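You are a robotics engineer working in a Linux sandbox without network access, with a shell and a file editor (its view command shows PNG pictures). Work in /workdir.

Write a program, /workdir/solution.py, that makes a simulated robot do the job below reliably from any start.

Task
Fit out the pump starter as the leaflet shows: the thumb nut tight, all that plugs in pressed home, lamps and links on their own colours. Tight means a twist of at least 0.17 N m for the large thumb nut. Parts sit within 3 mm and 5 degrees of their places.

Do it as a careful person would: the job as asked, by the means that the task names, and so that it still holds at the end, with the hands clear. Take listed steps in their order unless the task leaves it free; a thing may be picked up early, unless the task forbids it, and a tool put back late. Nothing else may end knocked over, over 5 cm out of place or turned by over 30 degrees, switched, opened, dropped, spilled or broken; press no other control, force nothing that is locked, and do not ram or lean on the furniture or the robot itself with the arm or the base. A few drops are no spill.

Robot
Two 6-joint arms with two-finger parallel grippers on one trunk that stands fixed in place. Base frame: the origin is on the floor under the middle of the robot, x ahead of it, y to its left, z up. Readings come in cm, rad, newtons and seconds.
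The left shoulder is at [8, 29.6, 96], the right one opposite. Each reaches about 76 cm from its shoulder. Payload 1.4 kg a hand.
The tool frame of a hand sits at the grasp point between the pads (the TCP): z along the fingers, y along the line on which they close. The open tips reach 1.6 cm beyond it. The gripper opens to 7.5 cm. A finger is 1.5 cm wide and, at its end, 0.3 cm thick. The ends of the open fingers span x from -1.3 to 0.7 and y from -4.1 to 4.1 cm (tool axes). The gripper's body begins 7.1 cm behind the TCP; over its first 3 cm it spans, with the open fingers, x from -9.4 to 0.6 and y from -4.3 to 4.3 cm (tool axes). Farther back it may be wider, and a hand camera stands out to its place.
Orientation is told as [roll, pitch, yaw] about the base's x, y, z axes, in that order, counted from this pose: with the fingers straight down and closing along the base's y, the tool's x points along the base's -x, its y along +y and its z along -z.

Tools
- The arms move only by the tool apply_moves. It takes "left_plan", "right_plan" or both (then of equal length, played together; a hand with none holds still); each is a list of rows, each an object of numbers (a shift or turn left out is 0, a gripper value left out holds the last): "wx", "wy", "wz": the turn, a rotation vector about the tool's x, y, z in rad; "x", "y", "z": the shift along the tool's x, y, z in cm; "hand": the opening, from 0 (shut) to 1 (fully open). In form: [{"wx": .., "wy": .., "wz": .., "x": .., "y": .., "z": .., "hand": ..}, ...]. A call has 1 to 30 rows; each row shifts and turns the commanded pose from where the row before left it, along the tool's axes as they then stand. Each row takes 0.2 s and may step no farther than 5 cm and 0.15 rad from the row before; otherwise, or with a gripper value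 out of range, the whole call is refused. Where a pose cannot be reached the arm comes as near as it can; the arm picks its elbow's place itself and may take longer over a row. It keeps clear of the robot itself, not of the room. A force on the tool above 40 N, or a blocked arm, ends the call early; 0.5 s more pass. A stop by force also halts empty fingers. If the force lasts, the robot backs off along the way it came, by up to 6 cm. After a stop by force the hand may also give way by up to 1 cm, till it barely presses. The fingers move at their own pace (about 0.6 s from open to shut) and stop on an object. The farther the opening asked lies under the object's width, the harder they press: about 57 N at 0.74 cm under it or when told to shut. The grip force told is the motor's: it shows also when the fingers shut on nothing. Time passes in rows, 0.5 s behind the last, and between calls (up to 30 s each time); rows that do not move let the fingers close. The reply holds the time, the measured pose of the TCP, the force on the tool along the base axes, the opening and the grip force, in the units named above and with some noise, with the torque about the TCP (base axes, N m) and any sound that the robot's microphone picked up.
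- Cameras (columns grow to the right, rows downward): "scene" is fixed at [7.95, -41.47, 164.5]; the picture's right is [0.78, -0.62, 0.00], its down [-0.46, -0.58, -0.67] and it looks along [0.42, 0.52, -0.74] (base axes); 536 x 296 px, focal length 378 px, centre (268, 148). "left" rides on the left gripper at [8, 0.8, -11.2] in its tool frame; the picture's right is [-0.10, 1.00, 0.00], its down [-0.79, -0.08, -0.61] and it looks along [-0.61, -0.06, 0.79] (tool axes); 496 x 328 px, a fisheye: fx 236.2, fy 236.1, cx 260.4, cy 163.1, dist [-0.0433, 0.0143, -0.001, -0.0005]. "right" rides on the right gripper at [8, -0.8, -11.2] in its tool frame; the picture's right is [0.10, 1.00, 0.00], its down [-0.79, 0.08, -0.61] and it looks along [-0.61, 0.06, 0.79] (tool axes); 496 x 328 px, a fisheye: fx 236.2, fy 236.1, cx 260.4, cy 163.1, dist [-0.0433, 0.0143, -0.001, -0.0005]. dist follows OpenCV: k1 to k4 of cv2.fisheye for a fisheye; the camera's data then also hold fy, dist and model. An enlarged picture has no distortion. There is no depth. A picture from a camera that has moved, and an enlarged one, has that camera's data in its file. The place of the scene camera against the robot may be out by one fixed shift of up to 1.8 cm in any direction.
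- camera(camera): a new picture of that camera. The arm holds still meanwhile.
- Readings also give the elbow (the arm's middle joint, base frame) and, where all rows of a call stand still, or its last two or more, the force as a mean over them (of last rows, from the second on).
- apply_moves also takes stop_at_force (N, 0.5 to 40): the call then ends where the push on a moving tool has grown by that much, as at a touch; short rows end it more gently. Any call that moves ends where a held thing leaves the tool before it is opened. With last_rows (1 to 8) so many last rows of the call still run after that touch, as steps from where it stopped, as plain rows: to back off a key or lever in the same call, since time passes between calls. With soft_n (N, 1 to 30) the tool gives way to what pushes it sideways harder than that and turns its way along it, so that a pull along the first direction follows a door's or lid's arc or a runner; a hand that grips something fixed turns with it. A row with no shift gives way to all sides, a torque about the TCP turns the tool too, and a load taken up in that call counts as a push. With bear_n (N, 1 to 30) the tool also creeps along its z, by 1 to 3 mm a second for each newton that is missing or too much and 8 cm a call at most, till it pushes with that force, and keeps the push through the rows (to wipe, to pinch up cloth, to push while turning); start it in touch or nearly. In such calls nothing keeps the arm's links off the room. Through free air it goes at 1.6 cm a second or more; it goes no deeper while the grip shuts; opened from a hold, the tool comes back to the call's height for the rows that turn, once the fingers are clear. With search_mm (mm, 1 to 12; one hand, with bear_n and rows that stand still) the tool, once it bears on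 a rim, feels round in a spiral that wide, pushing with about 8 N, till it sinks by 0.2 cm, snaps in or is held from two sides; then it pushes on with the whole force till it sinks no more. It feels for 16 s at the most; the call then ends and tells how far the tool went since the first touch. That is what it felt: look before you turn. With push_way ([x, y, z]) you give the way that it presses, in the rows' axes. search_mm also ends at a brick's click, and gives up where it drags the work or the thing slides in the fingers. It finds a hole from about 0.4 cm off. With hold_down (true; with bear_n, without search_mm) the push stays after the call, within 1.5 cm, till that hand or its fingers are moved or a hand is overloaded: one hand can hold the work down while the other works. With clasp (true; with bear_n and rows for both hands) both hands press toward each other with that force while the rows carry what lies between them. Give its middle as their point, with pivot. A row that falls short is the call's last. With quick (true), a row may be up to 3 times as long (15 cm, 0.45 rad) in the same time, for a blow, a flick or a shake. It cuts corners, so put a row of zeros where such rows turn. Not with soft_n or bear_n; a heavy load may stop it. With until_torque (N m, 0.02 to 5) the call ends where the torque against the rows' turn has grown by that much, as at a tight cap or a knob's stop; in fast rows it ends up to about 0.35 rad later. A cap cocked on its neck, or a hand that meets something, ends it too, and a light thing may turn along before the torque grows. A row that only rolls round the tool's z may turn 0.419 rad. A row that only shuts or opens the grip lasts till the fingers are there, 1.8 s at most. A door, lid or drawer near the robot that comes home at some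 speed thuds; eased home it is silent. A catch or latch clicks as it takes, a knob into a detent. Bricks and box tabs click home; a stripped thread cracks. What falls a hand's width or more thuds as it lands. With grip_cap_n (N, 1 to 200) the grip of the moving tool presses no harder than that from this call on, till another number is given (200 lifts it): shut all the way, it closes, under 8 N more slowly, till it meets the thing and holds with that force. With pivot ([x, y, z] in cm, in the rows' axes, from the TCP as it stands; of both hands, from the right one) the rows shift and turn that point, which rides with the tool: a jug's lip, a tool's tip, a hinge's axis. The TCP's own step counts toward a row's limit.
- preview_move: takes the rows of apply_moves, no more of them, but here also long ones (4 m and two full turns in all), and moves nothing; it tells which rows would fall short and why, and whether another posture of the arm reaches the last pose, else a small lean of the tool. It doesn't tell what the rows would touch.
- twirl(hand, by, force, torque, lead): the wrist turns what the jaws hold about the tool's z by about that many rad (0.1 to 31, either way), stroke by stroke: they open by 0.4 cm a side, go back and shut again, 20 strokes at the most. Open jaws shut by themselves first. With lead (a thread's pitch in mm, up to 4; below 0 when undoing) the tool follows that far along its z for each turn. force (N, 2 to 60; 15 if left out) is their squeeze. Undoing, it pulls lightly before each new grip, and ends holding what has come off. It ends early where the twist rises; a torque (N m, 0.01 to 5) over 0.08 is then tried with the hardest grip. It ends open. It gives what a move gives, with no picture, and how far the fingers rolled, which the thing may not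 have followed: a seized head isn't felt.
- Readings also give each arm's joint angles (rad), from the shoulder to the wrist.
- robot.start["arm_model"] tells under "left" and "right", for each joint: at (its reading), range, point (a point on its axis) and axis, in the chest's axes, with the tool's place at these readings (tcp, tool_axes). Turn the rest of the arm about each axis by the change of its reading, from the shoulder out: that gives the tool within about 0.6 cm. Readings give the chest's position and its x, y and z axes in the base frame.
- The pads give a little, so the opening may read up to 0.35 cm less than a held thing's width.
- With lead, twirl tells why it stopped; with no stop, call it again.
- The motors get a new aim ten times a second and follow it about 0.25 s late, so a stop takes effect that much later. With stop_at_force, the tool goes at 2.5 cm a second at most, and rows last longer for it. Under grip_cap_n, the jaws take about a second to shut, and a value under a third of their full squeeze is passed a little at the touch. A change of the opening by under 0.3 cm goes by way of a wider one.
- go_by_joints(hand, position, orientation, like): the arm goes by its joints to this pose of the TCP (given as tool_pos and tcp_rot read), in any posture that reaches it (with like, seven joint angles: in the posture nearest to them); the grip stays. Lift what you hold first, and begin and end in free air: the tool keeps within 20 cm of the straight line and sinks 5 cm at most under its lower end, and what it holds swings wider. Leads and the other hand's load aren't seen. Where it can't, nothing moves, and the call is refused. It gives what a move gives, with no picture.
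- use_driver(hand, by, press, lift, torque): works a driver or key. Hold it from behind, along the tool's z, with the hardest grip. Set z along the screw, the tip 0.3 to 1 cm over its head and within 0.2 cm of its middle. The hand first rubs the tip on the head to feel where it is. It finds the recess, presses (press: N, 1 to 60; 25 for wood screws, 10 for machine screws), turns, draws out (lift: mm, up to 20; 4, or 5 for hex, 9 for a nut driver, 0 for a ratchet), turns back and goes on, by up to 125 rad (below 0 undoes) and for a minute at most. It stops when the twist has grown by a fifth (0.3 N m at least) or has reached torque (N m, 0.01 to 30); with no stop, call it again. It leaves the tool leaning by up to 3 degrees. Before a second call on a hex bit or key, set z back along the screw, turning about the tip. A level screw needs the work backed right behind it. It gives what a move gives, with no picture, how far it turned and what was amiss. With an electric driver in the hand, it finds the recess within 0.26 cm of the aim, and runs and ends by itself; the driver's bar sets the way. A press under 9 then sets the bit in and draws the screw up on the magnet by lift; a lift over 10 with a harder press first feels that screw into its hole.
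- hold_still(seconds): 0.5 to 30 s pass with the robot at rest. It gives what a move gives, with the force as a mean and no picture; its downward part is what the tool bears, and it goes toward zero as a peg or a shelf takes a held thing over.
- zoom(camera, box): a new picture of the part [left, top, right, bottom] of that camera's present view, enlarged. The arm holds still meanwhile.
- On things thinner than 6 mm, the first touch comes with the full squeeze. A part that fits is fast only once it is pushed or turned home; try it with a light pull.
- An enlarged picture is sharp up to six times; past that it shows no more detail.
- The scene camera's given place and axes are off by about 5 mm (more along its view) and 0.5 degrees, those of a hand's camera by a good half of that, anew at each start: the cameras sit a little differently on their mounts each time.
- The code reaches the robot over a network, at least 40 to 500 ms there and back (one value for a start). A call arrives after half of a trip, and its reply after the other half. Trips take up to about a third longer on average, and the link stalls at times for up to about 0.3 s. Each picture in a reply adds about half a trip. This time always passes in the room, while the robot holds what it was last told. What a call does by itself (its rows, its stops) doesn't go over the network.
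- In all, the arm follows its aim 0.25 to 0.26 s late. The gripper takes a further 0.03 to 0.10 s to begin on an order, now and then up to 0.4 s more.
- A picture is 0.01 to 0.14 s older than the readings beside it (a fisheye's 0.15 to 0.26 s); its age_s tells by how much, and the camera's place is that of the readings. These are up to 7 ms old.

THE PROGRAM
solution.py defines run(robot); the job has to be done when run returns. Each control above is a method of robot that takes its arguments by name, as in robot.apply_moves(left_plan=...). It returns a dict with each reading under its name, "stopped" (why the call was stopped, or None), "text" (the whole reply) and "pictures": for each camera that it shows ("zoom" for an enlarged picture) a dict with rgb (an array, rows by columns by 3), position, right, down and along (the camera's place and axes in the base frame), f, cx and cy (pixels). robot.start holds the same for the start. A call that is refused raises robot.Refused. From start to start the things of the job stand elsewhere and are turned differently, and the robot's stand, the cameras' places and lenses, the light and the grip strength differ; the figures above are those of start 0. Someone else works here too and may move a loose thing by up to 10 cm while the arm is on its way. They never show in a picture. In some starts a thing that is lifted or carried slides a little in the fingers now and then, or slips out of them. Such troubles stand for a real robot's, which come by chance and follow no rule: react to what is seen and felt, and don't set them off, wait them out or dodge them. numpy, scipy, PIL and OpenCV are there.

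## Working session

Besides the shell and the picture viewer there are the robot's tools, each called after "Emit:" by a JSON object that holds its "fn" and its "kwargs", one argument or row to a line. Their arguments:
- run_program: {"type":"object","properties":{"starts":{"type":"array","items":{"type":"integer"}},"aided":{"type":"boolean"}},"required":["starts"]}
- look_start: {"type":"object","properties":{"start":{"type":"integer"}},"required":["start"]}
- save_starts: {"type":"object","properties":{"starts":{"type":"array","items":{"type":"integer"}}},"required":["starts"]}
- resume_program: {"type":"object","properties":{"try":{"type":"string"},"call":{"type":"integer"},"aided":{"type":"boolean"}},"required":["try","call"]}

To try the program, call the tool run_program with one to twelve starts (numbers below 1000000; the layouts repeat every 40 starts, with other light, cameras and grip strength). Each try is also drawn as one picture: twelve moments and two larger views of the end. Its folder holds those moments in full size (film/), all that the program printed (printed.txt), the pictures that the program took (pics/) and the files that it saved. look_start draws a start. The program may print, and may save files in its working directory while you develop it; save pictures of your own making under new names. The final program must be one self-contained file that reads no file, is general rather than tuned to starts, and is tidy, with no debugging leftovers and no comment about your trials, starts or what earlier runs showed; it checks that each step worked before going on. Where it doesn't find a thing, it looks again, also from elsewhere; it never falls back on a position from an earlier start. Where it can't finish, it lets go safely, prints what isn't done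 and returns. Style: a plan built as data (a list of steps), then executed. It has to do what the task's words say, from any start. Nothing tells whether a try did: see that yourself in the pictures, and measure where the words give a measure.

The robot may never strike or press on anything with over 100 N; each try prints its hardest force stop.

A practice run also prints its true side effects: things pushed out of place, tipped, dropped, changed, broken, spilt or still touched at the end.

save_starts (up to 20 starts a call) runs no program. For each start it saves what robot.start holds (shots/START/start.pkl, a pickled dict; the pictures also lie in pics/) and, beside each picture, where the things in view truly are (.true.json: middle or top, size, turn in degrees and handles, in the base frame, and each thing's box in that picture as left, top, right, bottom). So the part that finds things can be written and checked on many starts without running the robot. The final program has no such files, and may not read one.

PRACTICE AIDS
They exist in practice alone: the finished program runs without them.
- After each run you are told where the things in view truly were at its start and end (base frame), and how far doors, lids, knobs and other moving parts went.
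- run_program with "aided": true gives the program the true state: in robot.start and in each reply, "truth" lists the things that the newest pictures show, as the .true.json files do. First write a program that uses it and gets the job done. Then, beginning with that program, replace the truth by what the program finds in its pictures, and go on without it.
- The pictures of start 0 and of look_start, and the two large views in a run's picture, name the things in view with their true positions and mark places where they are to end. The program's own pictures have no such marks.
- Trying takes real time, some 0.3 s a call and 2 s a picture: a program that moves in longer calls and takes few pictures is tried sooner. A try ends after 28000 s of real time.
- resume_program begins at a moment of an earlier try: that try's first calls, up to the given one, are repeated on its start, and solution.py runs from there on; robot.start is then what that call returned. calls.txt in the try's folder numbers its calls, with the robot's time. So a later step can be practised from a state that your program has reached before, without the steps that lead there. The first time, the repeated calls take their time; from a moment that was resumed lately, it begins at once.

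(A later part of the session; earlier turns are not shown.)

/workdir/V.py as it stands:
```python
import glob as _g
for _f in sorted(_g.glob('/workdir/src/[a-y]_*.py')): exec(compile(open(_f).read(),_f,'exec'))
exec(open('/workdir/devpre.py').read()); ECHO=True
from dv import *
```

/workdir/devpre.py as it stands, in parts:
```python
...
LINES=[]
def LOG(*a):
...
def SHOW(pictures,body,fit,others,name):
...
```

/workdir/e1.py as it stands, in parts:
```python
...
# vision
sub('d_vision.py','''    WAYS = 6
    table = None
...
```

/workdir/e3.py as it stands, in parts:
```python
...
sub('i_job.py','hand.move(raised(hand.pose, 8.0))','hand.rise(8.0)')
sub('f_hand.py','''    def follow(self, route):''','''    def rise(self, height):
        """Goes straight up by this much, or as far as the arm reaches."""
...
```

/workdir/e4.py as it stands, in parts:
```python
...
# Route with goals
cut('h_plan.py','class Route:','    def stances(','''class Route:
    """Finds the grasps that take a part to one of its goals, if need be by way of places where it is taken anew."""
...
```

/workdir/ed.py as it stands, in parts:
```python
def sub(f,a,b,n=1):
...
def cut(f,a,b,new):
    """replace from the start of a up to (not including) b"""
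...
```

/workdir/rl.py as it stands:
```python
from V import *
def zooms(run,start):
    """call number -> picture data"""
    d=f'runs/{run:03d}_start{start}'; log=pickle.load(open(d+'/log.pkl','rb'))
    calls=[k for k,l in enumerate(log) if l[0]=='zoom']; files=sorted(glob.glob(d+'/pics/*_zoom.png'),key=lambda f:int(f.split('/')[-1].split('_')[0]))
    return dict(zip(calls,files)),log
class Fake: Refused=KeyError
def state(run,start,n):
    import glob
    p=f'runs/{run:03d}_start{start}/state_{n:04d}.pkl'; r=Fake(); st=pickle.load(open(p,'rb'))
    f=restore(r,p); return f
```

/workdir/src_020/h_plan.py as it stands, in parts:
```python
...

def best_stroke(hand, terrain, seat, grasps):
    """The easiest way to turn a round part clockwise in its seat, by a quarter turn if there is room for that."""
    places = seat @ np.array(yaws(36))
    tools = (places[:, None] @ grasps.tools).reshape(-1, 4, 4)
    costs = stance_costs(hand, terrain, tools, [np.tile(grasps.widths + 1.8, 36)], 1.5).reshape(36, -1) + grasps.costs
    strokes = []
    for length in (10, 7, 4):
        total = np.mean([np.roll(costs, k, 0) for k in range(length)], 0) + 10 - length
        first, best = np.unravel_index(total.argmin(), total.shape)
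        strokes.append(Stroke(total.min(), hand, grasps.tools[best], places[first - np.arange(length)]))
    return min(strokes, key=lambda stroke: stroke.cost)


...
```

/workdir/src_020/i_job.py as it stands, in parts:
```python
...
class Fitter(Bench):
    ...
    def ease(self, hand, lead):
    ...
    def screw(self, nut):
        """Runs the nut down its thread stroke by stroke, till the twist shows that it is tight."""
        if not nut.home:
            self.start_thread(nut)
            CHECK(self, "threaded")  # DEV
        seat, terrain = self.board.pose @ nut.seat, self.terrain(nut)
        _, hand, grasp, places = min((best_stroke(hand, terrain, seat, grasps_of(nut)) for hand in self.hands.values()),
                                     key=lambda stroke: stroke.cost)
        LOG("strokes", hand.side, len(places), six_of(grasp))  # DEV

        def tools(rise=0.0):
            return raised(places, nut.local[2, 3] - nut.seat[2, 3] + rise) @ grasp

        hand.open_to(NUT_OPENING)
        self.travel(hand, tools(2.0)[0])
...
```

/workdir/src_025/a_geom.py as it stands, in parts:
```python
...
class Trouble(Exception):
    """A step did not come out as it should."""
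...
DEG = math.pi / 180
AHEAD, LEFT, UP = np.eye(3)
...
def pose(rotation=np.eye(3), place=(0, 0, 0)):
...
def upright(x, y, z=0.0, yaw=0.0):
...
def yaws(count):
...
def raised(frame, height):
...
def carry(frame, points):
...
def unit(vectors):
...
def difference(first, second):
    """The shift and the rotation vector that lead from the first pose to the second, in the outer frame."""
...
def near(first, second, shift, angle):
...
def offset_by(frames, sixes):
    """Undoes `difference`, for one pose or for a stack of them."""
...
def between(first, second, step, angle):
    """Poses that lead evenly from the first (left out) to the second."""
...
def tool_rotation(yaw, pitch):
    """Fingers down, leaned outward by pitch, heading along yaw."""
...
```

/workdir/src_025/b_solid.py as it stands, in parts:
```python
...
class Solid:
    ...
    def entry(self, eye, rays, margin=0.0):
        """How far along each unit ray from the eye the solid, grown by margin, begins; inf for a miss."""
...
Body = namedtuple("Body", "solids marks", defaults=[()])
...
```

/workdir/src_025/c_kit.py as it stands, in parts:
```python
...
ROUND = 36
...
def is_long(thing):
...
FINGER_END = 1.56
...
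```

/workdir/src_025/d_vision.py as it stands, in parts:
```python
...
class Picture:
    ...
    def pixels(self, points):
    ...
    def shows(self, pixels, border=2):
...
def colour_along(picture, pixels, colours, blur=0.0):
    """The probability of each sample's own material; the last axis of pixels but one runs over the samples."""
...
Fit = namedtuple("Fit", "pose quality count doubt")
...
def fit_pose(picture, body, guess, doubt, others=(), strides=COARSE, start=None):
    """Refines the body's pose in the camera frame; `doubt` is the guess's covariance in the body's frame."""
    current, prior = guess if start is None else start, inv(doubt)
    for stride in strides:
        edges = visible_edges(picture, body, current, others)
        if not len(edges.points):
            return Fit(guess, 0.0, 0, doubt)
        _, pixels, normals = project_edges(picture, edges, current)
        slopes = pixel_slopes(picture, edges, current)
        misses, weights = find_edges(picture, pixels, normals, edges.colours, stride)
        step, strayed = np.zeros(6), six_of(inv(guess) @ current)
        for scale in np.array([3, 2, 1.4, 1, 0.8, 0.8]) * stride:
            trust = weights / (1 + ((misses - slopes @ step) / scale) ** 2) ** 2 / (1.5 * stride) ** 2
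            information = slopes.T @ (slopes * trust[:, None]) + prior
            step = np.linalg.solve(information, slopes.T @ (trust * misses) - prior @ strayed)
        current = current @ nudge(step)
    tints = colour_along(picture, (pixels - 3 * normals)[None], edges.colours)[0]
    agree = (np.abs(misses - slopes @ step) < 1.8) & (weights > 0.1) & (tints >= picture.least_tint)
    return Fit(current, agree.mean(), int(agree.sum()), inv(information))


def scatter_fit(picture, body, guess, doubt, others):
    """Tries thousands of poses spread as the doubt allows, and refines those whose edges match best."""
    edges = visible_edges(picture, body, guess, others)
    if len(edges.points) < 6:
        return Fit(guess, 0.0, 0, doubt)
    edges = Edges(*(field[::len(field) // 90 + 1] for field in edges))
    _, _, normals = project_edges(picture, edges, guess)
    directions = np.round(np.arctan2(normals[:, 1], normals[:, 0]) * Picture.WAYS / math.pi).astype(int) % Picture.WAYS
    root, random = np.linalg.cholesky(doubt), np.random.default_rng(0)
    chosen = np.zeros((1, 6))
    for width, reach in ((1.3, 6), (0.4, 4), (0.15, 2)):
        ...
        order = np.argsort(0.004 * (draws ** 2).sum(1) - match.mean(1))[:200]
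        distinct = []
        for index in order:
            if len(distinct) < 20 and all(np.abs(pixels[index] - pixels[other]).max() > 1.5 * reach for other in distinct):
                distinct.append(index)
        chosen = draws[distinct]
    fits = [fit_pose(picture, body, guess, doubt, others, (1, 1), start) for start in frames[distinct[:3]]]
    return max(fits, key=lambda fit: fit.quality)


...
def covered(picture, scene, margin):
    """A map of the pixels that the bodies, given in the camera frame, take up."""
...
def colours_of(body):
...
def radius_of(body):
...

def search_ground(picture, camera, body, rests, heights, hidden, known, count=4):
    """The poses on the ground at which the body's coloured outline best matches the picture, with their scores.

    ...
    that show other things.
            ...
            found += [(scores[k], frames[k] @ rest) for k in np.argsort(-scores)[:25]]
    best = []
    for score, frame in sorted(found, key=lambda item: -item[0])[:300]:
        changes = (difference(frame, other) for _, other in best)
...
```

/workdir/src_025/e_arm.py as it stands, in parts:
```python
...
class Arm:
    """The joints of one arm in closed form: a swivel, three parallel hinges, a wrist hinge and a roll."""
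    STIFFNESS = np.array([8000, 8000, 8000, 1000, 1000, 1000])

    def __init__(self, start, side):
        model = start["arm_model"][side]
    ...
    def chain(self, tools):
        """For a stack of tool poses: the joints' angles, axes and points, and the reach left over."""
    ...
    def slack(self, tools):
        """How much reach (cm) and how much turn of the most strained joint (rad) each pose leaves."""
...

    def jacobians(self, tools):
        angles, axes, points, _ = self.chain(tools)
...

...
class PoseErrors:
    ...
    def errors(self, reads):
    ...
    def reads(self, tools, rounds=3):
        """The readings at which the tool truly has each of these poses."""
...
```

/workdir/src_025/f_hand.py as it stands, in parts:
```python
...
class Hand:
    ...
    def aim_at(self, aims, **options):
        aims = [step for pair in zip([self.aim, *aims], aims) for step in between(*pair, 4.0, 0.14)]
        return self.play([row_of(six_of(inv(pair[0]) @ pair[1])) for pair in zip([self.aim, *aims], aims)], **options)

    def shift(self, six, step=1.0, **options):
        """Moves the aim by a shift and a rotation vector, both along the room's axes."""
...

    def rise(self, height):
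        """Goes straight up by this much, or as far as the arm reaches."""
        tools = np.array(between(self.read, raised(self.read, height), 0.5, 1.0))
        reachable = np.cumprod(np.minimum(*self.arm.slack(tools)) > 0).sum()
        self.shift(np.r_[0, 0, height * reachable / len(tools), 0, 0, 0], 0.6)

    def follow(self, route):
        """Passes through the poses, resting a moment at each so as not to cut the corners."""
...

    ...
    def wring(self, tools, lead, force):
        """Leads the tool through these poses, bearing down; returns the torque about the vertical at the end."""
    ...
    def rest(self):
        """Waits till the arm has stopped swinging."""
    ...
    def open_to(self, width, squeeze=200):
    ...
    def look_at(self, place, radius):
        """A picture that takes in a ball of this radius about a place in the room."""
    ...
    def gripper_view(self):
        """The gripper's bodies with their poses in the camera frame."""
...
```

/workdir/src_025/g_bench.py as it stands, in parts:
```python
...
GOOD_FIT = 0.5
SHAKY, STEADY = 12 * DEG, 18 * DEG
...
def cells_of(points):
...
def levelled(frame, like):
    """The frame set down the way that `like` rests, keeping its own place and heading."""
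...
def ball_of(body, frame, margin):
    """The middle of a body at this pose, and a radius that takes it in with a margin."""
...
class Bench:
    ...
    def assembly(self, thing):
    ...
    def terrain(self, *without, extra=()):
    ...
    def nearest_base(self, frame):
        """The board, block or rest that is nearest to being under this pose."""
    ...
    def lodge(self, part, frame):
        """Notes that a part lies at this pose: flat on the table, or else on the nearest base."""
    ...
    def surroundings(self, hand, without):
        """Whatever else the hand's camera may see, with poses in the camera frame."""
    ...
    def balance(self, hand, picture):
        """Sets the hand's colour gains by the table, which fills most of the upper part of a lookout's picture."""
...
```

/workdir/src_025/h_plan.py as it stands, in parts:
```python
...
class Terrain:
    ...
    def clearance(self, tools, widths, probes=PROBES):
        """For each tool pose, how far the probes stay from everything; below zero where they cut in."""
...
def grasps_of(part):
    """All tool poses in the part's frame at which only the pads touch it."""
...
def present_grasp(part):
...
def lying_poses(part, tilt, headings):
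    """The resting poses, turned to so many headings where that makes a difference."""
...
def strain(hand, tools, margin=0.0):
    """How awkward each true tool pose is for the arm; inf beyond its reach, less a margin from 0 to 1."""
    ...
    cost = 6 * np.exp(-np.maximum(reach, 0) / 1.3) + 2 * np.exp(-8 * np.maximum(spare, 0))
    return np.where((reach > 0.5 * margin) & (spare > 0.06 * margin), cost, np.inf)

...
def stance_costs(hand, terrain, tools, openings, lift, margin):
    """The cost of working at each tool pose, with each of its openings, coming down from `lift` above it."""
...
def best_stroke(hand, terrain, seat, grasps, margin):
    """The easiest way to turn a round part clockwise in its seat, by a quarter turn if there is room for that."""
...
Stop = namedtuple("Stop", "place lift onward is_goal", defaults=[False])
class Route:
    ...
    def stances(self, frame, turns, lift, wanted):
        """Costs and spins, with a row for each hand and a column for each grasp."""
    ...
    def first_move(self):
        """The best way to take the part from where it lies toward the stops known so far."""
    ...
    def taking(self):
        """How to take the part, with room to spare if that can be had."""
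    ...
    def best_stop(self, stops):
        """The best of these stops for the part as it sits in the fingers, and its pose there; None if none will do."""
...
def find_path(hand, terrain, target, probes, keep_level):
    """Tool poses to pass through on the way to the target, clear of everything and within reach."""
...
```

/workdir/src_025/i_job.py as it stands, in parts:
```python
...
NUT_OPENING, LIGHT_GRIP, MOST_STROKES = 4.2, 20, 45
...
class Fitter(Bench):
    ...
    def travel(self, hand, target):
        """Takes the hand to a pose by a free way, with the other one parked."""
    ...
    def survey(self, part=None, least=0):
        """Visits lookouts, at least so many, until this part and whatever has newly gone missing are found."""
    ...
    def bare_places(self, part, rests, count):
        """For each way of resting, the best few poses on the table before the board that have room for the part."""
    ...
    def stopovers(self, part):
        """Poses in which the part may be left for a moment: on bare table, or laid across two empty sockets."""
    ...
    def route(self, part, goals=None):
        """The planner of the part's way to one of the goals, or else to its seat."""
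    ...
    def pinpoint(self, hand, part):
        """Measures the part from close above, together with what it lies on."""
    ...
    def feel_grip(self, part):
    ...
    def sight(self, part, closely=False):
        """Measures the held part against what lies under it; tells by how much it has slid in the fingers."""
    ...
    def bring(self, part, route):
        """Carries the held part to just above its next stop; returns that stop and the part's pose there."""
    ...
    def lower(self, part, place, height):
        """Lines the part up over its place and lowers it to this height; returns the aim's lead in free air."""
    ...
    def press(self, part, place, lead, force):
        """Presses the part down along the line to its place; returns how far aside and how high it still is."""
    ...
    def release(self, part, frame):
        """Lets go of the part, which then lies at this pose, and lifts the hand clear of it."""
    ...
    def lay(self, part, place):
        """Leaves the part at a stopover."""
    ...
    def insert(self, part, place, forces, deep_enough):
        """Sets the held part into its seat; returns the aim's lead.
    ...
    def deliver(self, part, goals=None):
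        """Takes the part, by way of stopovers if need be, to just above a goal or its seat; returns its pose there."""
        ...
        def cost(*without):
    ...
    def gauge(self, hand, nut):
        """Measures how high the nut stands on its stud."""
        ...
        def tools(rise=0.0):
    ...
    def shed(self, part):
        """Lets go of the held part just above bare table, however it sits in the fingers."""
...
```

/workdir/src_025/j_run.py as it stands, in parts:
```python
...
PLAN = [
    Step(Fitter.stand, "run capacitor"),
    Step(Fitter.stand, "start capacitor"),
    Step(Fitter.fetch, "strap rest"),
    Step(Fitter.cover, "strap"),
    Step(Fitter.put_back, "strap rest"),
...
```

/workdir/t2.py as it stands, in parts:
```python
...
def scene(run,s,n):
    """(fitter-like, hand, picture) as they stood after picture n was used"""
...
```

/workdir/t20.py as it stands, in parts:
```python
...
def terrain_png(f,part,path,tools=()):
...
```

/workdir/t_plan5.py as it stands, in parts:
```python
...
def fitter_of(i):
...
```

```bash
cd /workdir; cat > e6.py <<'E'
from ed import *
# reach guard
sub('e_arm.py','''    STIFFNESS = np.array([8000, 8000, 8000, 1000, 1000, 1000])
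''','''    STIFFNESS = np.array([8000, 8000, 8000, 1000, 1000, 1000])
    LEAST_REACH = 0.4
''')
sub('e_arm.py','''    def jacobians(self, tools):''','''    def drawn_in(self, tools):
        """The tool poses, each brought nearer to the shoulder if it would stretch the arm out straight."""
        _, _, points, reach = self.chain(tools)
        inward = unit(points[:, 1] - points[:, 3]) * np.maximum(self.LEAST_REACH - reach, 0)[:, None]
        return offset_by(tools, np.c_[inward, 0 * inward])

    def jacobians(self, tools):''')
sub('f_hand.py','''        aims = [step for pair in zip([self.aim, *aims], aims) for step in between(*pair, 4.0, 0.14)]
''','''        aims = self.arm.drawn_in(np.array(aims))
        aims = [step for pair in zip([self.aim, *aims], aims) for step in between(*pair, 4.0, 0.14)]
''')
cut('f_hand.py','    def rise(self, height):','    def follow(','''    def rise(self, height):
        self.shift(np.r_[0, 0, height, 0, 0, 0], 0.6)

''')
sub('h_plan.py','(reach > 0.5 * margin) & (spare > 0.06 * margin)','(reach > Arm.LEAST_REACH + 0.3 * margin) & (spare > 0.02 + 0.05 * margin)')
# colour support
sub('d_vision.py','''    tints = colour_along(picture, (pixels - 3 * normals)[None], edges.colours)[0]
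    agree = (np.abs(misses - slopes @ step) < 1.8) & (weights > 0.1) & (tints >= picture.least_tint)
    return Fit(current, agree.mean(), int(agree.sum()), inv(information))
''','''    tinted = colour_along(picture, (pixels - 3 * normals)[None], edges.colours)[0] >= picture.least_tint
    agree = (np.abs(misses - slopes @ step) < 1.8) & (weights > 0.1) & tinted
    backing = np.mean([*tinted[edges.colours >= 0], True, False])
    return Fit(current, min(agree.mean(), 0.35 + 1.5 * backing), int(agree.sum()), inv(information))
''')
# search
sub('d_vision.py','heights, hidden, known, count=4):\n    """The poses on the ground at which the body\'s coloured outline best matches the picture, with their scores.',
 'heights, hidden, known):\n    """The poses on the ground at which the body\'s coloured outline matches the picture: scores and poses, best first.')
cut('d_vision.py','    best = []\n    for score, frame in sorted(found',None,'''    return sorted((entry for entry in found if entry[0] > 0.5), key=lambda entry: -entry[0])


def distinct(found, count, same):
    """The first so many of the scored poses that are not the same as an earlier one."""
    kept = []
    for score, frame in found:
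        if len(kept) < count and not any(same(frame, other) for _, other in kept):
            kept.append((score, frame))
    return kept

''')
sub('d_vision.py','''        distinct = []
        for index in order:
            if len(distinct) < 20 and all(np.abs(pixels[index] - pixels[other]).max() > 1.5 * reach for other in distinct):
                distinct.append(index)
        chosen = draws[distinct]
    fits = [fit_pose(picture, body, guess, doubt, others, (1, 1), start) for start in frames[distinct[:3]]]
''','''        best = distinct(order, 20, lambda one, other: np.abs(pixels[one] - pixels[other]).max() < 1.5 * reach)
        chosen = draws[best]
    fits = [fit_pose(picture, body, guess, doubt, others, (1, 1), start) for start in frames[best[:3]]]
''')
cut('d_vision.py','    return sorted((entry for entry in found',None,'''    return [frame for score, frame in sorted(found, key=lambda entry: -entry[0]) if score > 0.5]

''')
sub('d_vision.py',"matches the picture: scores and poses, best first.","matches the picture, best first.")
sub('d_vision.py','def scatter_fit(','''def distinct(items, count, same):
    """The first so many of the items that are not the same as an earlier one."""
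    kept = []
    for item in items:
        if len(kept) < count and not any(same(item, other) for other in kept):
            kept.append(item)
    return kept


def scatter_fit(''')
E
grep -n "score" src/g_bench.py
```

```text
163:        fits = [(self.fit(hand, picture, thing, guess, shift, angle, (4, 3, 2, 2, 1, 1)), score, guess)
164:                for score, guess in guesses if score > 0.5]
194:        guesses = [guess for score, guess in found if score > 0.5 and guess[2, 3] < self.level + 9]
```

```bash
cd /workdir; python - <<'E'
s=open('e6.py').read()
s=s[:s.index('# search')]
s+=r"""
# search
sub('d_vision.py',"the body's coloured outline best matches the picture, with their scores.","the body's coloured outline matches the picture, with their scores.")
sub('d_vision.py','heights, hidden, known, count=4):','heights, hidden, known):')
cut('d_vision.py','            found += [(scores[k], frames[k] @ rest)',None,'''            found += [Guess(scores[k], frames[k] @ rest) for k in np.argsort(-scores)[:25] if scores[k] > 0.5]
    return found


def best_first(guesses):
    return [guess.pose for guess in sorted(guesses, key=lambda guess: -guess.score)]

''')
sub('d_vision.py','def search_ground(','''Guess = namedtuple("Guess", "score pose")


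def search_ground(''')
sub('d_vision.py','''        distinct = []
        for index in order:
            if len(distinct) < 20 and all(np.abs(pixels[index] - pixels[other]).max() > 1.5 * reach for other in distinct):
                distinct.append(index)
        chosen = draws[distinct]
    fits = [fit_pose(picture, body, guess, doubt, others, (1, 1), start) for start in frames[distinct[:3]]]
''','''        best = distinct(order, 20, lambda one, other: np.abs(pixels[one] - pixels[other]).max() <= 1.5 * reach)
        chosen = draws[best]
    fits = [fit_pose(picture, body, guess, doubt, others, (1, 1), start) for start in frames[best[:3]]]
''')
sub('d_vision.py','def scatter_fit(','''def distinct(items, count, same):
    \"\"\"The first so many of the items that are not the same as an earlier one.\"\"\"
    kept = []
    for item in items:
        if len(kept) < count and not any(same(item, other) for other in kept):
            kept.append(item)
    return kept


def scatter_fit(''')
cut('d_vision.py','\n\ndef best_first(',None,'\n')
sub('g_bench.py','''        guesses = sorted(guesses, key=lambda guess: -guess[0])[:4]
''','''        guesses = distinct(sorted(guesses, key=lambda guess: -guess.score), 4,
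                           lambda one, other: near(one.pose, other.pose, 1.5, 0.5))
''')
sub('g_bench.py','for score, guess in guesses if score > 0.5]','for score, guess in guesses]')
sub('g_bench.py','''        if thing.name == "strap rest" and guess[0, 0] < 0:
            fit, guess = fit._replace(pose=fit.pose @ yaws(2)[1]), guess @ yaws(2)[1]
''','''        fit, guess = fit._replace(pose=fit.pose @ facing_ahead(thing, guess)), guess @ facing_ahead(thing, guess)
''')
sub('g_bench.py','def is_carried(thing):','''def facing_ahead(thing, frame):
    \"\"\"The rest looks the same both ways round; this is the turn that makes its pose face away from the robot.\"\"\"
    return yaws(2)[int(thing.name == "strap rest" and frame[0, 0] < 0)]


def is_carried(thing):''')
sub('g_bench.py','''        part.holder = None if flat else self.nearest_base(frame)
''','''        frame = frame @ facing_ahead(part, frame)
        part.holder = None if flat else self.nearest_base(frame)
''')
cut('g_bench.py','    def search_astray(','    def balance(','''    def likely_poses(self, hand, picture, part):
        \"\"\"The poses within reach, best first, in which the part seems to lie on the table or on other things.\"\"\"
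        others, tops = self.surroundings(hand, part), self.terrain(part).layers[..., 1]
        alike = [(Body([solid for solid in body.solids if solid.colour in colours_of(part.body)]), frame)
                 for body, frame in others]
        rests = lying_poses(part, SHAKY, int(12 + 4 * radius_of(part.body)))
        found = search_ground(picture, hand.camera, part.body, rests, lambda places: tops[cells_of(places)],
                              covered(picture, alike + hand.gripper_view(), 0.15), covered(picture, others, 0.15))
        shoulders = np.array([other.arm.base for other in self.hands.values()])
        return [frame for _, frame in sorted(found, key=lambda guess: -guess.score)
                if frame[2, 3] < self.level + 9 and norm(frame[:3, 3] - shoulders, axis=1).min() < 80]

    def identify(self, hand, part, guess):
        \"\"\"Takes a close-up of a guessed pose; returns the quality and pose of the posture that fits best there.\"\"\"
        middle, radius = ball_of(part.body, guess, 2.5)
        picture = hand.look_at(middle, radius)

        def tried(frame):
            fit = self.fit(hand, picture, part, frame, 0.5, 10 * DEG)
            seen = hand.camera @ fit.pose
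            LOG("astray", part.name, frame is guess, round(fit.quality, 2), fit.count, frame[:3, 3].round(1), frame[2, :3].round(1), difference(frame, seen))  # DEV
            SHOW([picture], self.assembly(part), fit, self.surroundings(hand, part), f"astray{len(LINES)}")  # DEV
            rests = near(seen, levelled(seen, frame), 0.7, 12 * DEG)
            return Guess(fit.quality * (fit.count > 17), levelled(seen, frame) if rests else seen)

        best = tried(guess)
        if best.score < 0.8:
            close = [frame for frame in self.likely_poses(hand, picture, part) if norm(frame[:3, 3] - middle) < radius]
            rivals = distinct(close, 8, lambda one, other: same_posture(part, one, other))
            rival = max(map(tried, rivals), key=lambda found: found.score, default=best)
            best = rival if rival.score > best.score + 0.06 else best
        return best

    def recheck(self, hand, part):
        \"\"\"Makes sure of the place and posture of a part that may have toppled; tells whether it is there.\"\"\"
        found = self.identify(hand, part, part.pose)
        if found.score > GOOD_FIT:
            self.lodge(part, found.pose)
        return found.score > GOOD_FIT

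    def search_astray(self, hand, picture, part):
        \"\"\"Looks for a part in any posture, with a close-up of each likely place.\"\"\"
        guesses = distinct(self.likely_poses(hand, picture, part), 3, lambda one, other: near(one, other, 3.5, 4))
        guesses += [guess for guess in (part.last_rest, self.board.pose @ part.seat) if guess is not None]
        best = Guess(0.6, None)
        for guess in guesses:
            if best.score < 0.8 and picture.shows(picture.pixels(carry(inv(hand.camera), guess[:3, 3]))):
                best = max(best, self.identify(hand, part, guess), key=lambda found: found.score)
        if best.pose is not None:
            self.lodge(part, best.pose)

''')
sub('g_bench.py','SHAKY, STEADY = 12 * DEG','SHAKY, STEADY = 8 * DEG')
# postures
sub('h_plan.py','''@functools.cache
def resting_poses(''','''def same_posture(part, one, other):
    \"\"\"Tells whether the part has the same side up at both poses.\"\"\"
    return abs(one[2, 2] - other[2, 2]) < 0.3 if part.is_round else one[2, :3] @ other[2, :3] > 0.9


@functools.cache
def resting_poses(''')
sub('h_plan.py','''        same = (abs(normal[2] - other[2]) < 0.3 if part.is_round else normal @ other > 0.9 for other, _ in found)
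        if any(same):
''','''        if any(same_posture(part, rotation, other) for other in found):
''')
sub('h_plan.py','''            found.append((normal, pose(rotation, height * UP - rotation @ middle)))
    return [frame for _, frame in found]
''','''            found.append(pose(rotation, height * UP - rotation @ middle))
    return found
''')
# sweep
sub('h_plan.py','''def best_stances(hand, terrain, frame, turns, grasps, lift, margin, wanted=True):
    \"\"\"For each wanted grasp of a part at this pose: the cost of the best stance, and which spin gives it.\"\"\"
''','''def swept(costs, length):
    \"\"\"With a row of costs for each spin: the cost of turning from there clockwise through so many of them.\"\"\"
    passed = np.array([np.roll(costs, k, 0) for k in range(length)])
    return (passed.mean(0) + passed.max(0)) / 2


def best_stances(hand, terrain, stop, turns, grasps, margin, wanted=True):
    \"\"\"For each wanted grasp of a part at this stop: the cost of the best stance, and which spin gives it.\"\"\"
''')
sub('h_plan.py','tools = frame @ np.array([upright(0, 0, 0, angle) for angle in angles])[spin]','tools = stop.place @ np.array([upright(0, 0, 0, angle) for angle in angles])[spin]')
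sub('h_plan.py','''stance_costs(hand, terrain, tools, openings, lift, margin)
    return costs.min(0), costs.argmin(0)
''','''stance_costs(hand, terrain, tools, openings, stop.lift + 2, margin)
    costs = swept(costs, stop.sweep) + stop.onward
    return costs.min(0), costs.argmin(0)
''')
sub('h_plan.py','''Stop = namedtuple("Stop", "place lift onward is_goal", defaults=[False])
''','')
sub('h_plan.py','def swept(','''Stop = namedtuple("Stop", "place lift onward is_goal sweep", defaults=[0.0, 0.0, False, 1])


def swept(''')
sub('h_plan.py','np.tile(grasps.widths + 1.8, 36)], 1.5, margin)','np.tile(grasps.widths + 1.8, 36)], 2.0, margin)')
sub('h_plan.py','total = np.mean([np.roll(costs, k, 0) for k in range(length)], 0) + 10 - length','total = swept(costs, length) + 0.5 * (10 - length)')
cut('h_plan.py','    def stances(self, frame','    def first_move(','''    def stances(self, stop, turns, wanted):
        \"\"\"Costs and spins, with a row for each hand and a column for each grasp.\"\"\"
        wanted = np.broadcast_to(wanted, (len(self.hands), len(self.grasps.costs)))
        found = [best_stances(hand, self.terrain, stop, turns, self.grasps, self.margin, row)
                 for hand, row in zip(self.hands, wanted)]
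        return [np.array(field) for field in zip(*found)]

    def onward(self, wanted=True):
        return self.grasps.costs + np.min([self.stances(stop, self.part.set_down, wanted)[0] for stop in self.stops], 0)

    def cost_from(self, frame, onward):
        \"\"\"The least cost of taking the part from this pose, given each hand's and grasp's onward cost.\"\"\"
        return (self.stances(Stop(frame, 1.0), self.part.take_up, np.isfinite(onward))[0] + onward).min()

    def deepen(self):
        \"\"\"Allows for one more change of grasp; tells whether it did.\"\"\"
        if self.changes == self.MOST_CHANGES or not self.stopovers:
            return False
        onward = self.onward()
        stops = [stop._replace(onward=stop.onward + self.REGRASP + self.cost_from(stop.place, onward))
                 for stop in self.stopovers]
        self.stops = [stop for stop in self.stops if stop.is_goal] + [stop for stop in stops if stop.onward < np.inf]
        self.changes += 1
        return True

''')
sub('h_plan.py','self.stances(self.part.pose, self.part.take_up, 3.0, True)','self.stances(Stop(self.part.pose, 1.0), self.part.take_up, True)')
cut('h_plan.py','        found = [best_stances(part.holder','def find_path(','''        found = [best_stances(part.holder, self.terrain, stop, part.set_down, present_grasp(part), 0) for stop in stops]
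        stop, ((cost,), (spin,)) = min(zip(stops, found), key=lambda entry: entry[1][0][0])
        LOG("placing", stop.is_goal, cost, len(stops))  # DEV
        return (stop, stop.place @ upright(0, 0, 0, part.set_down[spin].angle)) if cost < np.inf else None

    def placing(self):
        \"\"\"Where to put the held part: on toward its goal if possible, else anywhere safe.\"\"\"
        found = self.best_stop(self.stops)
        while not found and self.deepen():
            found = self.best_stop(self.stops)
        return found or self.parking()

    def parking(self):
        \"\"\"A safe place for the held part; that is best where it came from, unless it has pins to find their holes.\"\"\"
        found = self.best_stop([Stop(self.part.last_rest, 0.0, 10 if self.part.is_plug else -5), *self.stopovers])
        if not found:
            raise Trouble("there is no place for it as it sits in the fingers")
        return found


''')
cut('i_job.py','    def stopovers(','    def route(','''    def stopovers(self, part):
        \"\"\"Stops at which the part may be left for a moment: squarely on bare table, or across two empty sockets.\"\"\"
        def risk(place):
            return 0 if any(same_posture(part, place, rest) for rest in resting_poses(part, STEADY)) else 3

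        if part.is_base:
            return []
        square = [rest for rest in lying_poses(part, SHAKY, 8) if np.abs(rest[2, :3]).max() > 0.97]
        places = self.bare_places(part, square, 1 if is_long(part) else 3)
        empty = [other.seat[:3, 3] for other in self.things.values()
                 if is_long(part) and isinstance(other, Part) and other.is_plug and not other.home]
        places += [self.board.pose @ upright(*(a + b) / 2, math.atan2(a[0] - b[0], b[1] - a[1]))
                   for a, b in itertools.permutations(empty, 2) if b[1] > a[1] and norm(a - b) < 5.5]
        return [Stop(place, 0.0, risk(place)) for place in places]

''')
sub('i_job.py','''                self.search_astray(hand, picture, part)
        raise Trouble("it does not stay in one place")
''','''                self.search_astray(hand, picture, part)
            elif part.astray and part.pose is not None:
                self.recheck(hand, part)
        raise Trouble("it does not stay in one place")
''')
cut('i_job.py','    def bring(','    def lower(','''    def bring(self, part, choose):
        \"\"\"Carries the held part to just above the stop chosen for it; returns that stop and the part's pose there.

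        It chooses anew if the part has slid on the way, or the arm proves more strained there than was thought.
        \"\"\"
        hand = part.holder
        for _ in range(3):
            stop, place = choose()
            tool = raised(place, stop.lift + 2) @ inv(part.local)
            bearable = strain(hand, tool[None])[0] + 1
            self.travel(hand, tool)
            if self.sight(part) < 0.3 and strain(hand, tool[None])[0] < bearable:
                break
        return stop, place

''')
sub('i_job.py','''        LOG("lined up", difference(place, part.pose))  # DEV
''','''        LOG("lined up", difference(entry(0.3), hand.pose))  # DEV
        if not near(hand.pose, entry(0.3), 0.6, 5 * DEG):
            raise Trouble("the arm cannot line it up")
''')
sub('i_job.py','''        lead = self.lower(part, place, 0.05)
        self.press(part, place, lead, 2)
        part.holder.ease(lead)
        self.release(part, levelled(part.pose, place))
''','''        hand, lead = part.holder, self.lower(part, place, 0.05)
        self.press(part, place, lead, 2)
        hand.ease(lead)
        self.release(part, levelled(part.pose, place))
        if not self.recheck(hand, part):
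            raise Trouble("it does not lie where it was left")
''')
sub('i_job.py','Leaves the part at a stopover.','Sets the held part down at this pose, and looks how it has come to lie.')
sub('i_job.py','self.bring(part, route)','self.bring(part, route.placing)')
sub('i_job.py','''        hand = part.holder
        self.lay(part, place)
        self.pinpoint(hand, part)
''','''        self.lay(part, place)
''')
cut('i_job.py','        self.deliver(nut)\n','    def gauge(','''        place = self.deliver(nut, [Stop(self.board.pose @ nut.seat, nut.travel, 0.0, True, FIRST_STROKE)])
        lead = self.insert(nut, place, (1.5, 3, 5), nut.travel - 0.17)
        hand, place = nut.holder, raised(place, difference(place, nut.pose)[2])
        hand.wring([place @ inv(spin) @ inv(nut.local) for spin in yaws(ROUND)[:FIRST_STROKE]], lead, 4)
        hand.ease(lead)
        self.release(nut, place)

''')
sub('i_job.py','NUT_OPENING, LIGHT_GRIP, MOST_STROKES = 4.2, 20, 45','NUT_OPENING, LIGHT_GRIP, FIRST_STROKE, MOST_STROKES = 4.2, 20, 9, 45')
sub('i_job.py','''            lead = difference(hand.read, hand.aim)
            hand.open_to(0, 200''','''            if not near(hand.pose, tools()[0], 0.6, 6 * DEG):
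                raise Trouble("the fingers do not get round it")
            lead = difference(hand.read, hand.aim)
            hand.open_to(0, 200''')
sub('i_job.py','''    def recover(self, keep):''','''    def put_down(self, part):
        \"\"\"Lays the held part somewhere safe, or sheds it if that fails.\"\"\"
        with contextlib.suppress(Trouble):
            self.feel_grip(part)
            self.lay(part, self.bring(part, self.route(part).parking)[1])
        if is_carried(part):
            self.shed(part)

    def recover(self, keep):''')
sub('i_job.py','''                    self.shed(part)
            if set(''','''                    self.put_down(part)
            if set(''')
sub('i_job.py','every third begins with a new grasp.','every other one begins with a new grasp.')
sub('i_job.py','''                    self.recover(keep=part if attempt % 3 else None)
                self.survey(part, least=2 if attempt in (3, 6) else 0)
''','''                    self.recover(keep=part if attempt % 2 else None)
                if attempt in LOOK_AFRESH and part.holder is None:
                    part.local = None
                self.survey(part, least=2 if attempt in LOOK_AFRESH else 0)
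''')
sub('i_job.py','ATTEMPTS = 8','ATTEMPTS, LOOK_AFRESH = 10, (4, 8)')
"""
open('e6.py','w').write(s)
E
python e6.py && python build.py x0.py && grep -n "best_stroke\|stopovers\|STEADY" src/*.py | cut -c1-150; cat t_plan5.py | head -30
```

```text
src/f_hand.py:4:STEADY_REACH = 3.0
src/f_hand.py:48:        if self.arm.slack(self.read[None])[0][0] < STEADY_REACH:
src/g_bench.py:7:SHAKY, STEADY = 8 * DEG, 18 * DEG
src/h_plan.py:190:def best_stroke(hand, terrain, seat, grasps, margin):
src/h_plan.py:211:    def __init__(self, part, hands, terrain, goals, stopovers=()):
src/h_plan.py:212:        self.part, self.hands, self.terrain, self.stopovers = part, list(hands.values()), terrain, stopovers
src/h_plan.py:232:        if self.changes == self.MOST_CHANGES or not self.stopovers:
src/h_plan.py:236:                 for stop in self.stopovers]
src/h_plan.py:277:        found = self.best_stop([Stop(self.part.last_rest, 0.0, 10 if self.part.is_plug else -5), *self.stopovers])
src/i_job.py:78:    def stopovers(self, part):
src/i_job.py:81:            return 0 if any(same_posture(part, place, rest) for rest in resting_poses(part, STEADY)) else 3
src/i_job.py:96:        return Route(part, self.hands, self.terrain(part), goals, self.stopovers(part))
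src/i_job.py:344:        """Takes the part, by way of stopovers if need be, to just above a goal or its seat; returns its pose there."""
src/i_job.py:378:                places = self.bare_places(other, lying_poses(other, STEADY, 4) if other.astray else yaws(1), 6)
src/i_job.py:477:        _, hand, grasp, places = min((best_stroke(hand, terrain, seat, grasps_of(nut), 1) for hand in self.hands.values()),
from t_plan import *
import V; V.ECHO=False
def fitter_of(i):
    b=bench_of(i); b.__class__=Fitter; v=b.table_votes
    v[100:500,150:600]=0; v[145:500,150:512]=1; v[337:500,280:430]=0
    b.ground=74+b.strange_heights(); return b
if __name__=='__main__':
  order=[s.part for s in PLAN]
  if len(sys.argv)>3: order=[order[int(k)] for k in sys.argv[3].split(',')]
  for i in range(int(sys.argv[1]),40,int(sys.argv[2])):
    b=fitter_of(i); out=[]; t=time.time()
    for n in order:
        p=b.things[n]; r=b.route(p); m=r.taking()
        out.append(f'{m.cost:4.1f}{m.hand.side[0]}{"+" if len(r.stops)>1 else " "}'); p.holder,p.local,p.home=b.board,p.seat,True
    print(f'{i:2d}',''.join(out),f'{time.time()-t:.0f}s',flush=True)
```

```bash
cd /workdir; export OMP_NUM_THREADS=1; python - <<'E'
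from ed import *
sub('h_plan.py','def best_stroke(hand, terrain, seat, grasps, margin):','def best_stroke(hand, terrain, seat, grasps):')
sub('h_plan.py','36)], 2.0, margin)','36)], 2.0, 1.0)')
sub('i_job.py','grasps_of(nut), 1) for hand','grasps_of(nut)) for hand')
E
cat > t23.py <<'E'
from t_plan5 import *
class Stop_(Exception): pass
def play(b,tag,steps=PLAN):
    b.unfound=frozenset(); t=time.time(); out=[tag]
    def deliver(p,goals=None):
        txt=''
        for _ in range(5):
            r=b.route(p,goals); m=r.taking(); p.origin=p.pose if p.origin is None else p.origin; p.last_rest=p.pose
            txt+=f'{m.cost:.1f}{m.hand.side[0]}'+('!' if r.margin<1 else '')
            p.holder,p.local=m.hand,inv(m.stance); m.hand.width=m.width; st,pl=r.placing(); b.lodge(p,pl)
            if st.is_goal: out.append(p.name.split()[-1][:3]+' '+txt); raise Stop_
            txt+='>'
        raise Trouble('loop '+txt)
    b.deliver=deliver
    for s in steps:
        p=b.things[s.part]
        try:
            for fn in (b.make_way,lambda p:s.action(b,p)):
                with contextlib.suppress(Stop_): fn(p)
        except Trouble as e: out.append(f'[{p.name}: {e}]')
        if not p.is_base: p.holder,p.local,p.home=b.board,p.seat,True
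        if 'nut' in p.name:
            k=min((best_stroke(h,b.terrain(p),p.pose,grasps_of(p)) for h in b.hands.values()),key=lambda s:s.cost); out.append(f'stroke {k.cost:.1f}/{len(k.places)}')
    print(*out,f'{time.time()-t:.0f}s',flush=True)
if __name__=='__main__':
  for i in eval(sys.argv[1]): play(fitter_of(i),f'{i:2d}')
E
(python t23.py "range(0,40,2)" > p0.txt 2>&1 &) ; timeout 570 python t23.py "range(1,20,2)" > p1.txt 2>&1;  cat p0.txt p1.txt | sort -n | cut -c1-230
```

```text
 0 cap 7.6l>5.0r cap 3.4l res 9.8r str 7.7l res 1.0r nut 6.6r>3.5l stroke 1.5/10 car 2.7l car 3.2l rel 0.6l rel 0.5l lam 0.9r lam 1.1l lam 1.0l lin 1.7l lin 1.4l lin 1.7l 54s
 1 cap 7.9l>5.0r cap 1.5l res 10.4r str 7.7l res 1.7r nut 5.9r>3.4l stroke 1.5/10 car 2.7l car 3.2l rel 0.6l rel 0.5l lam 0.9r lam 1.1l lam 0.8l lin 2.2l lin 1.2l lin 1.2l 50s
 2 cap 7.5l>5.0r cap 1.9l res 11.9r str 7.6l res 2.9r nut 3.8l stroke 1.5/10 car 2.7l car 3.2l rel 0.6l rel 0.5l lam 0.9r lam 1.2r lam 1.5r lin 2.6r lin 1.5l lin 3.8l 54s
 3 cap 7.4l>5.0r cap 2.3l res 10.4r str 7.7l res 1.6r nut 5.7r>3.4l stroke 1.5/10 car 2.7l car 3.2l rel 0.7l rel 0.5l lam 0.9r lam 1.2r lam 1.1l lin 2.1l lin 1.2l lin 2.1l 57s
 4 cap 7.4l>5.0r cap 1.5l res 10.7r str 8.2l res 1.4r nut 7.4r>3.5l stroke 1.5/10 car 2.7l car 4.1l rel 0.7l rel 0.5l lam 0.9r lam 0.9l lam 0.7l lin 1.7l lin 1.2l lin 0.9l 45s
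 5 cap 7.4l>5.0r cap 1.5l res 11.1r str 7.7l res 1.4r nut 5.5r>3.4l stroke 1.5/10 car 2.7l car 3.2l rel 0.6l rel 0.5l lam 0.9r lam 1.0l lam 0.8l lin 2.0l lin 1.2l lin 1.2l 54s
 6 cap 7.1l>5.0r cap 1.9l res 10.0r str 7.7l res 1.2r nut 7.4r>3.4l stroke 1.5/10 car 2.7l car 3.2l rel 0.7l rel 0.5l lam 0.9r lam 1.2l lam 0.8l lin 2.1l lin 1.2l lin 1.4l 43s
 7 cap 7.2l>5.0r cap 1.5l res 11.0r str 7.7l res 1.6r nut 9.0r>3.4l stroke 1.5/10 car 2.7l car 3.2l rel 0.6l rel 0.5l lam 0.9r lam 1.2r lam 1.5r lin 2.6r lin 1.6l lin 3.6l 52s
 8 cap 7.2l>5.0r cap 2.1l res 10.1r str 7.6l res 1.4r nut 5.6r>3.4l stroke 1.5/10 car 2.7l car 8.6l>3.8r rel 0.6l rel 3.2l>0.5l lam 0.9r lam 1.0l lam 0.8l lin 1.7l lin 1.2l lin 1.1l 52s
 9 cap 7.7l>5.0r cap 1.7l res 11.5r str 7.7l res 2.5r nut 3.7l stroke 1.5/10 car 2.7l car 3.2l rel 0.6l rel 0.5l lam 0.9r lam 1.2r lam 0.9l lin 2.1l lin 1.2l lin 1.5l 49s
10 cap 7.5l>5.0r cap 3.1l res 10.8r str 7.7l res 1.5r nut 3.8l stroke 1.5/10 car 2.7l car 3.2l rel 0.6l rel 0.5l lam 0.9r lam 1.2r lam 1.1l lin 1.8l lin 1.5l lin 2.1l 54s
11 cap 7.9l>5.0r cap 2.9l res 10.0r str 7.7l res 1.3r nut 4.5l stroke 1.5/10 car 2.7l car 8.3l>2.2l rel 0.7l rel 2.6l>0.5l lam 0.9r lam 1.2r lam 1.2l lin 2.3l lin 1.2l lin 2.3l 52s
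12 cap 8.1l>5.0r cap 1.5l res 11.2r str 7.6l res 1.7r nut 6.0r>3.4l stroke 1.5/10 car 2.7l car 3.2l rel 0.6l rel 0.5l lam 0.9r lam 1.2r lam 1.5r lin 2.6r lin 1.5l lin 4.1l 53s
13 cap 8.2l>5.0r cap 1.6l res 10.8r str 7.7l res 2.1r nut 3.9l stroke 1.5/10 car 2.7l car 6.4l rel 0.6l rel 2.1l>0.5l lam 0.9r lam 1.0l lam 0.8l lin 1.8l lin 1.2l lin 1.2l 49s
14 cap 7.7l>5.0r cap 1.5l res 11.0r str 7.7l res 1.4r nut 8.0r>3.5l stroke 1.5/10 car 2.7l car 3.2l rel 0.6l rel 0.5l lam 0.9r lam 1.2r lam 1.5r lin 2.5r lin 2.0l lin 3.4l 41s
15 cap 7.5l>5.0r cap 1.6l res 10.6r str 7.7l res 0.9r nut 3.6l stroke 1.5/10 car 2.7l car 3.2l rel 0.6l rel 0.5l lam 0.9r lam 1.0l lam 0.8l lin 1.8l lin 1.2l lin 1.1l 40s
16 cap 7.7l>5.0r cap 1.5l res 11.4r str 7.6l res 1.7r nut 8.9r>3.4l stroke 1.5/10 car 2.7l car 3.2l rel 0.6l rel 0.5l lam 0.9r lam 1.2r lam 1.1l lin 1.7l lin 1.5l lin 1.7l 39s
17 cap 7.8l>5.0r cap 1.5l res 12.7r str 7.6l res 3.9r nut 6.2r>3.4l stroke 1.5/10 car 2.7l car 3.2l rel 0.6l rel 0.5l lam 0.9r lam 1.2r lam 1.5r lin 2.5r lin 1.9l lin 4.2l 38s
18 cap 7.5l>5.0r cap 3.4l res 10.5r str 7.7l res 2.0r nut 3.7l stroke 1.5/10 car 2.7l car 3.2l rel 0.6l rel 0.5l lam 0.9r lam 1.2r lam 1.4l lin 2.5l lin 1.2l lin 2.9l 39s
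19 cap 7.0l>5.0r cap 1.5l res 13.7r str 7.8l res 2.6r nut 3.8l stroke 1.5/10 car 2.7l car 8.6l>3.9r rel 0.7l rel 1.5l lam 0.9r lam 1.0l lam 0.8l lin 1.8l lin 1.2l lin 1.2l 41s
```

```bash
cd /workdir; export OMP_NUM_THREADS=1; cat > t24.py <<'E'
from t20 import *
f=state(25,139,1252); p=f.things['second fuse carrier']; terrain_png(f,p,'v/b.png')
r=f.route(p); print(r.first_move()[:2], r.cost_from(p.pose,r.grasps.costs), r.onward().min(1))
f.ground=np.minimum(f.ground,f.level); r=f.route(p); print(r.first_move()[:2])
z,log=zooms(25,139); k=sorted(z); print(k[:12])
a=cv2.imread('v/b.png'); b=cv2.imread(z[k[2]]); c=cv2.imread(glob.glob('runs/025_start139/pics/*scene.png')[0])
H=500; cv2.imwrite('v/a.png',np.hstack([cv2.resize(i,(int(i.shape[1]*H/i.shape[0]),H)) for i in (a,b,c)]))
E
python t24.py
```

```text
(np.float64(inf), <V.Hand object at 0x7f13acf95e80>) 0.16843299618690255 [  inf 2.223]
(np.float64(inf), <V.Hand object at 0x7f13acf95e80>)
[5, 8, 11, 16, 19, 22, 26, 30, 35, 40, 44, 55]
```

View /workdir/v/a.png

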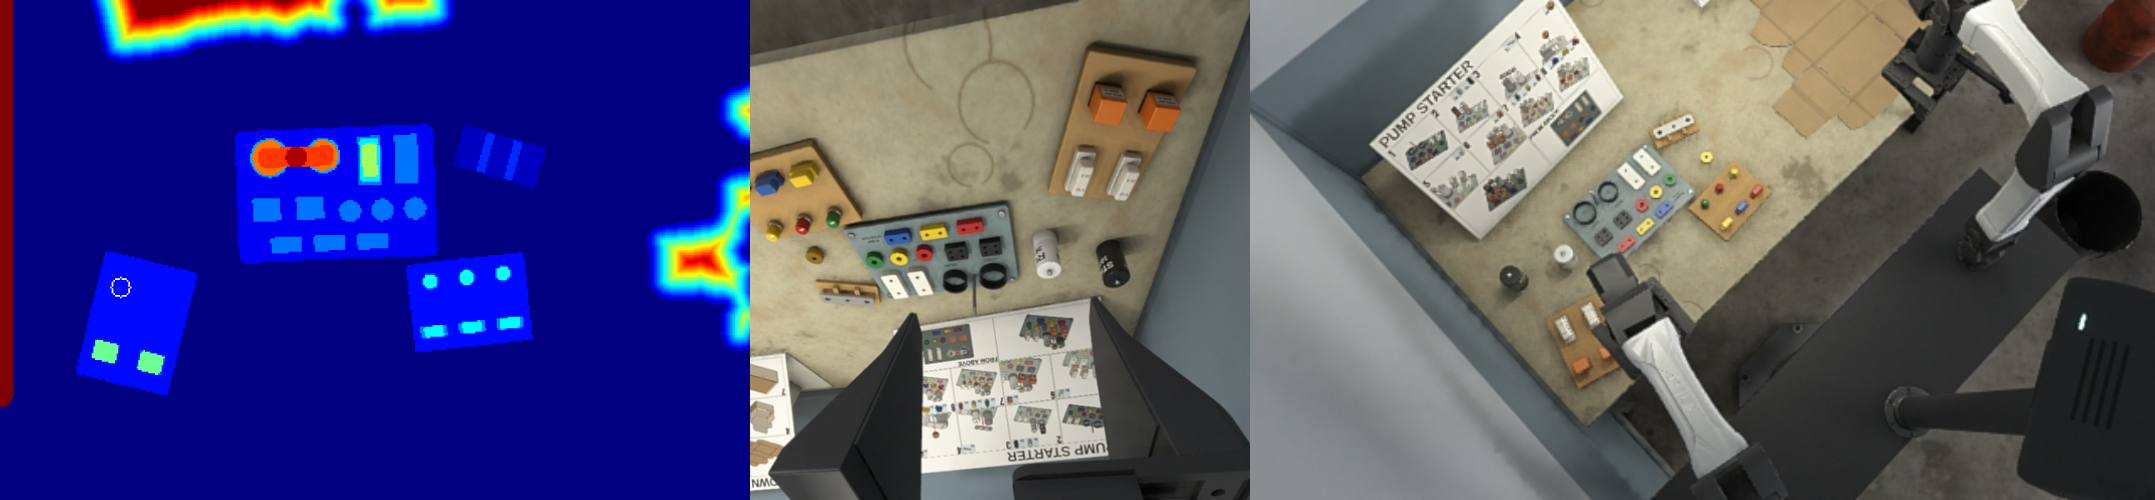

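```bash
cd /workdir; export OMP_NUM_THREADS=1; sed -i 's/v\[145:500,150:512\]=1/v[145:500,150:532]=1/' t_plan5.py; cat > t24.py <<'E'
from t20 import *
import V; V.ECHO=False
for run,s in((25,139),(25,137),(25,142),(25,150),(25,153),(25,122)):
    n=[int(l.split()[-1]) for l in open(f'runs/{run:03d}_start{s}/lines.txt') if 'CHECK done' in l][6]
    f=state(run,s,n); p=f.things['second fuse carrier']; seat=f.board.pose@p.seat; T=f.terrain(p)
    for side in('left','right'):
        h=f.hands[side]; out=[]
        for pitch in (45,50,55,60,65):
            R=tool_rotation(0,pitch*DEG); tool=seat@pose(R,np.array([0,0,2.2])-R[:,2]*(FINGER_END-.6))
            re,sp=h.arm.slack(h.errors.reads(tool[None])); out.append(f'{pitch}: {re[0]:.1f} c{T.clearance(tool[None],np.array([2.6]))[0]:.1f}')
        print(s,side,*out,h.errors.errors(tool[None])[0].round(2))
E
python t24.py
```

```text
139 left 45: 0.1 c1.1 50: 1.8 c-0.2 55: 3.3 c-0.7 60: 4.6 c-1.1 65: 5.8 c-1.5 [ 1.13  2.   -0.23  0.04 -0.01  0.02]
139 right 45: 1.9 c1.1 50: 3.6 c-0.2 55: 5.1 c-0.7 60: 6.5 c-1.1 65: 7.6 c-1.5 [ 1.83  0.96 -1.8  -0.07  0.04  0.07]
137 left 45: 1.7 c1.5 50: 3.5 c1.5 55: 5.0 c1.5 60: 6.4 c1.1 65: 7.6 c-0.1 [ 1.17  0.84 -1.31  0.06  0.07  0.01]
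137 right 45: 1.1 c1.5 50: 2.7 c1.5 55: 4.3 c1.5 60: 5.7 c1.1 65: 6.9 c-0.1 [ 0.41 -0.41 -0.02 -0.02  0.02  0.03]
142 left 45: 1.7 c1.5 50: 3.6 c1.5 55: 5.2 c0.3 60: 6.6 c-0.1 65: 7.7 c-0.7 [-1.01 -2.13 -1.91  0.01  0.11 -0.05]
142 right 45: 0.5 c1.5 50: 2.2 c1.5 55: 3.7 c0.3 60: 5.1 c-0.1 65: 6.3 c-0.7 [-1.88 -3.23  1.21  0.08 -0.02 -0.12]
150 left 45: -0.5 c1.5 50: 1.2 c1.2 55: 2.8 c0.3 60: 4.1 c-0.3 65: 5.3 c-1.5 [-0.71 -0.18  0.1  -0.02 -0.04  0.  ]
150 right 45: 2.5 c1.5 50: 4.2 c1.2 55: 5.7 c0.3 60: 7.1 c-0.3 65: 8.3 c-1.5 [ 0.44 -0.47 -2.36 -0.1   0.07 -0.01]
153 left 45: 0.8 c1.5 50: 2.4 c1.2 55: 3.9 c0.4 60: 5.3 c-0.0 65: 6.5 c-0.7 [ 1.32  1.41 -0.74  0.04  0.03  0.  ]
153 right 45: 0.8 c1.5 50: 2.5 c1.2 55: 4.0 c0.4 60: 5.4 c-0.0 65: 6.6 c-0.7 [ 0.98  0.99  0.07  0.03 -0.    0.02]
122 left 45: -0.5 c1.5 50: 1.1 c1.5 55: 2.6 c1.5 60: 3.9 c1.1 65: 5.1 c-0.1 [-0.1   0.95  0.19  0.   -0.04  0.  ]
122 right 45: 1.5 c1.5 50: 3.2 c1.5 55: 4.7 c1.5 60: 6.0 c1.1 65: 7.2 c-0.1 [ 0.51  1.18 -1.02 -0.07  0.01  0.01]
```

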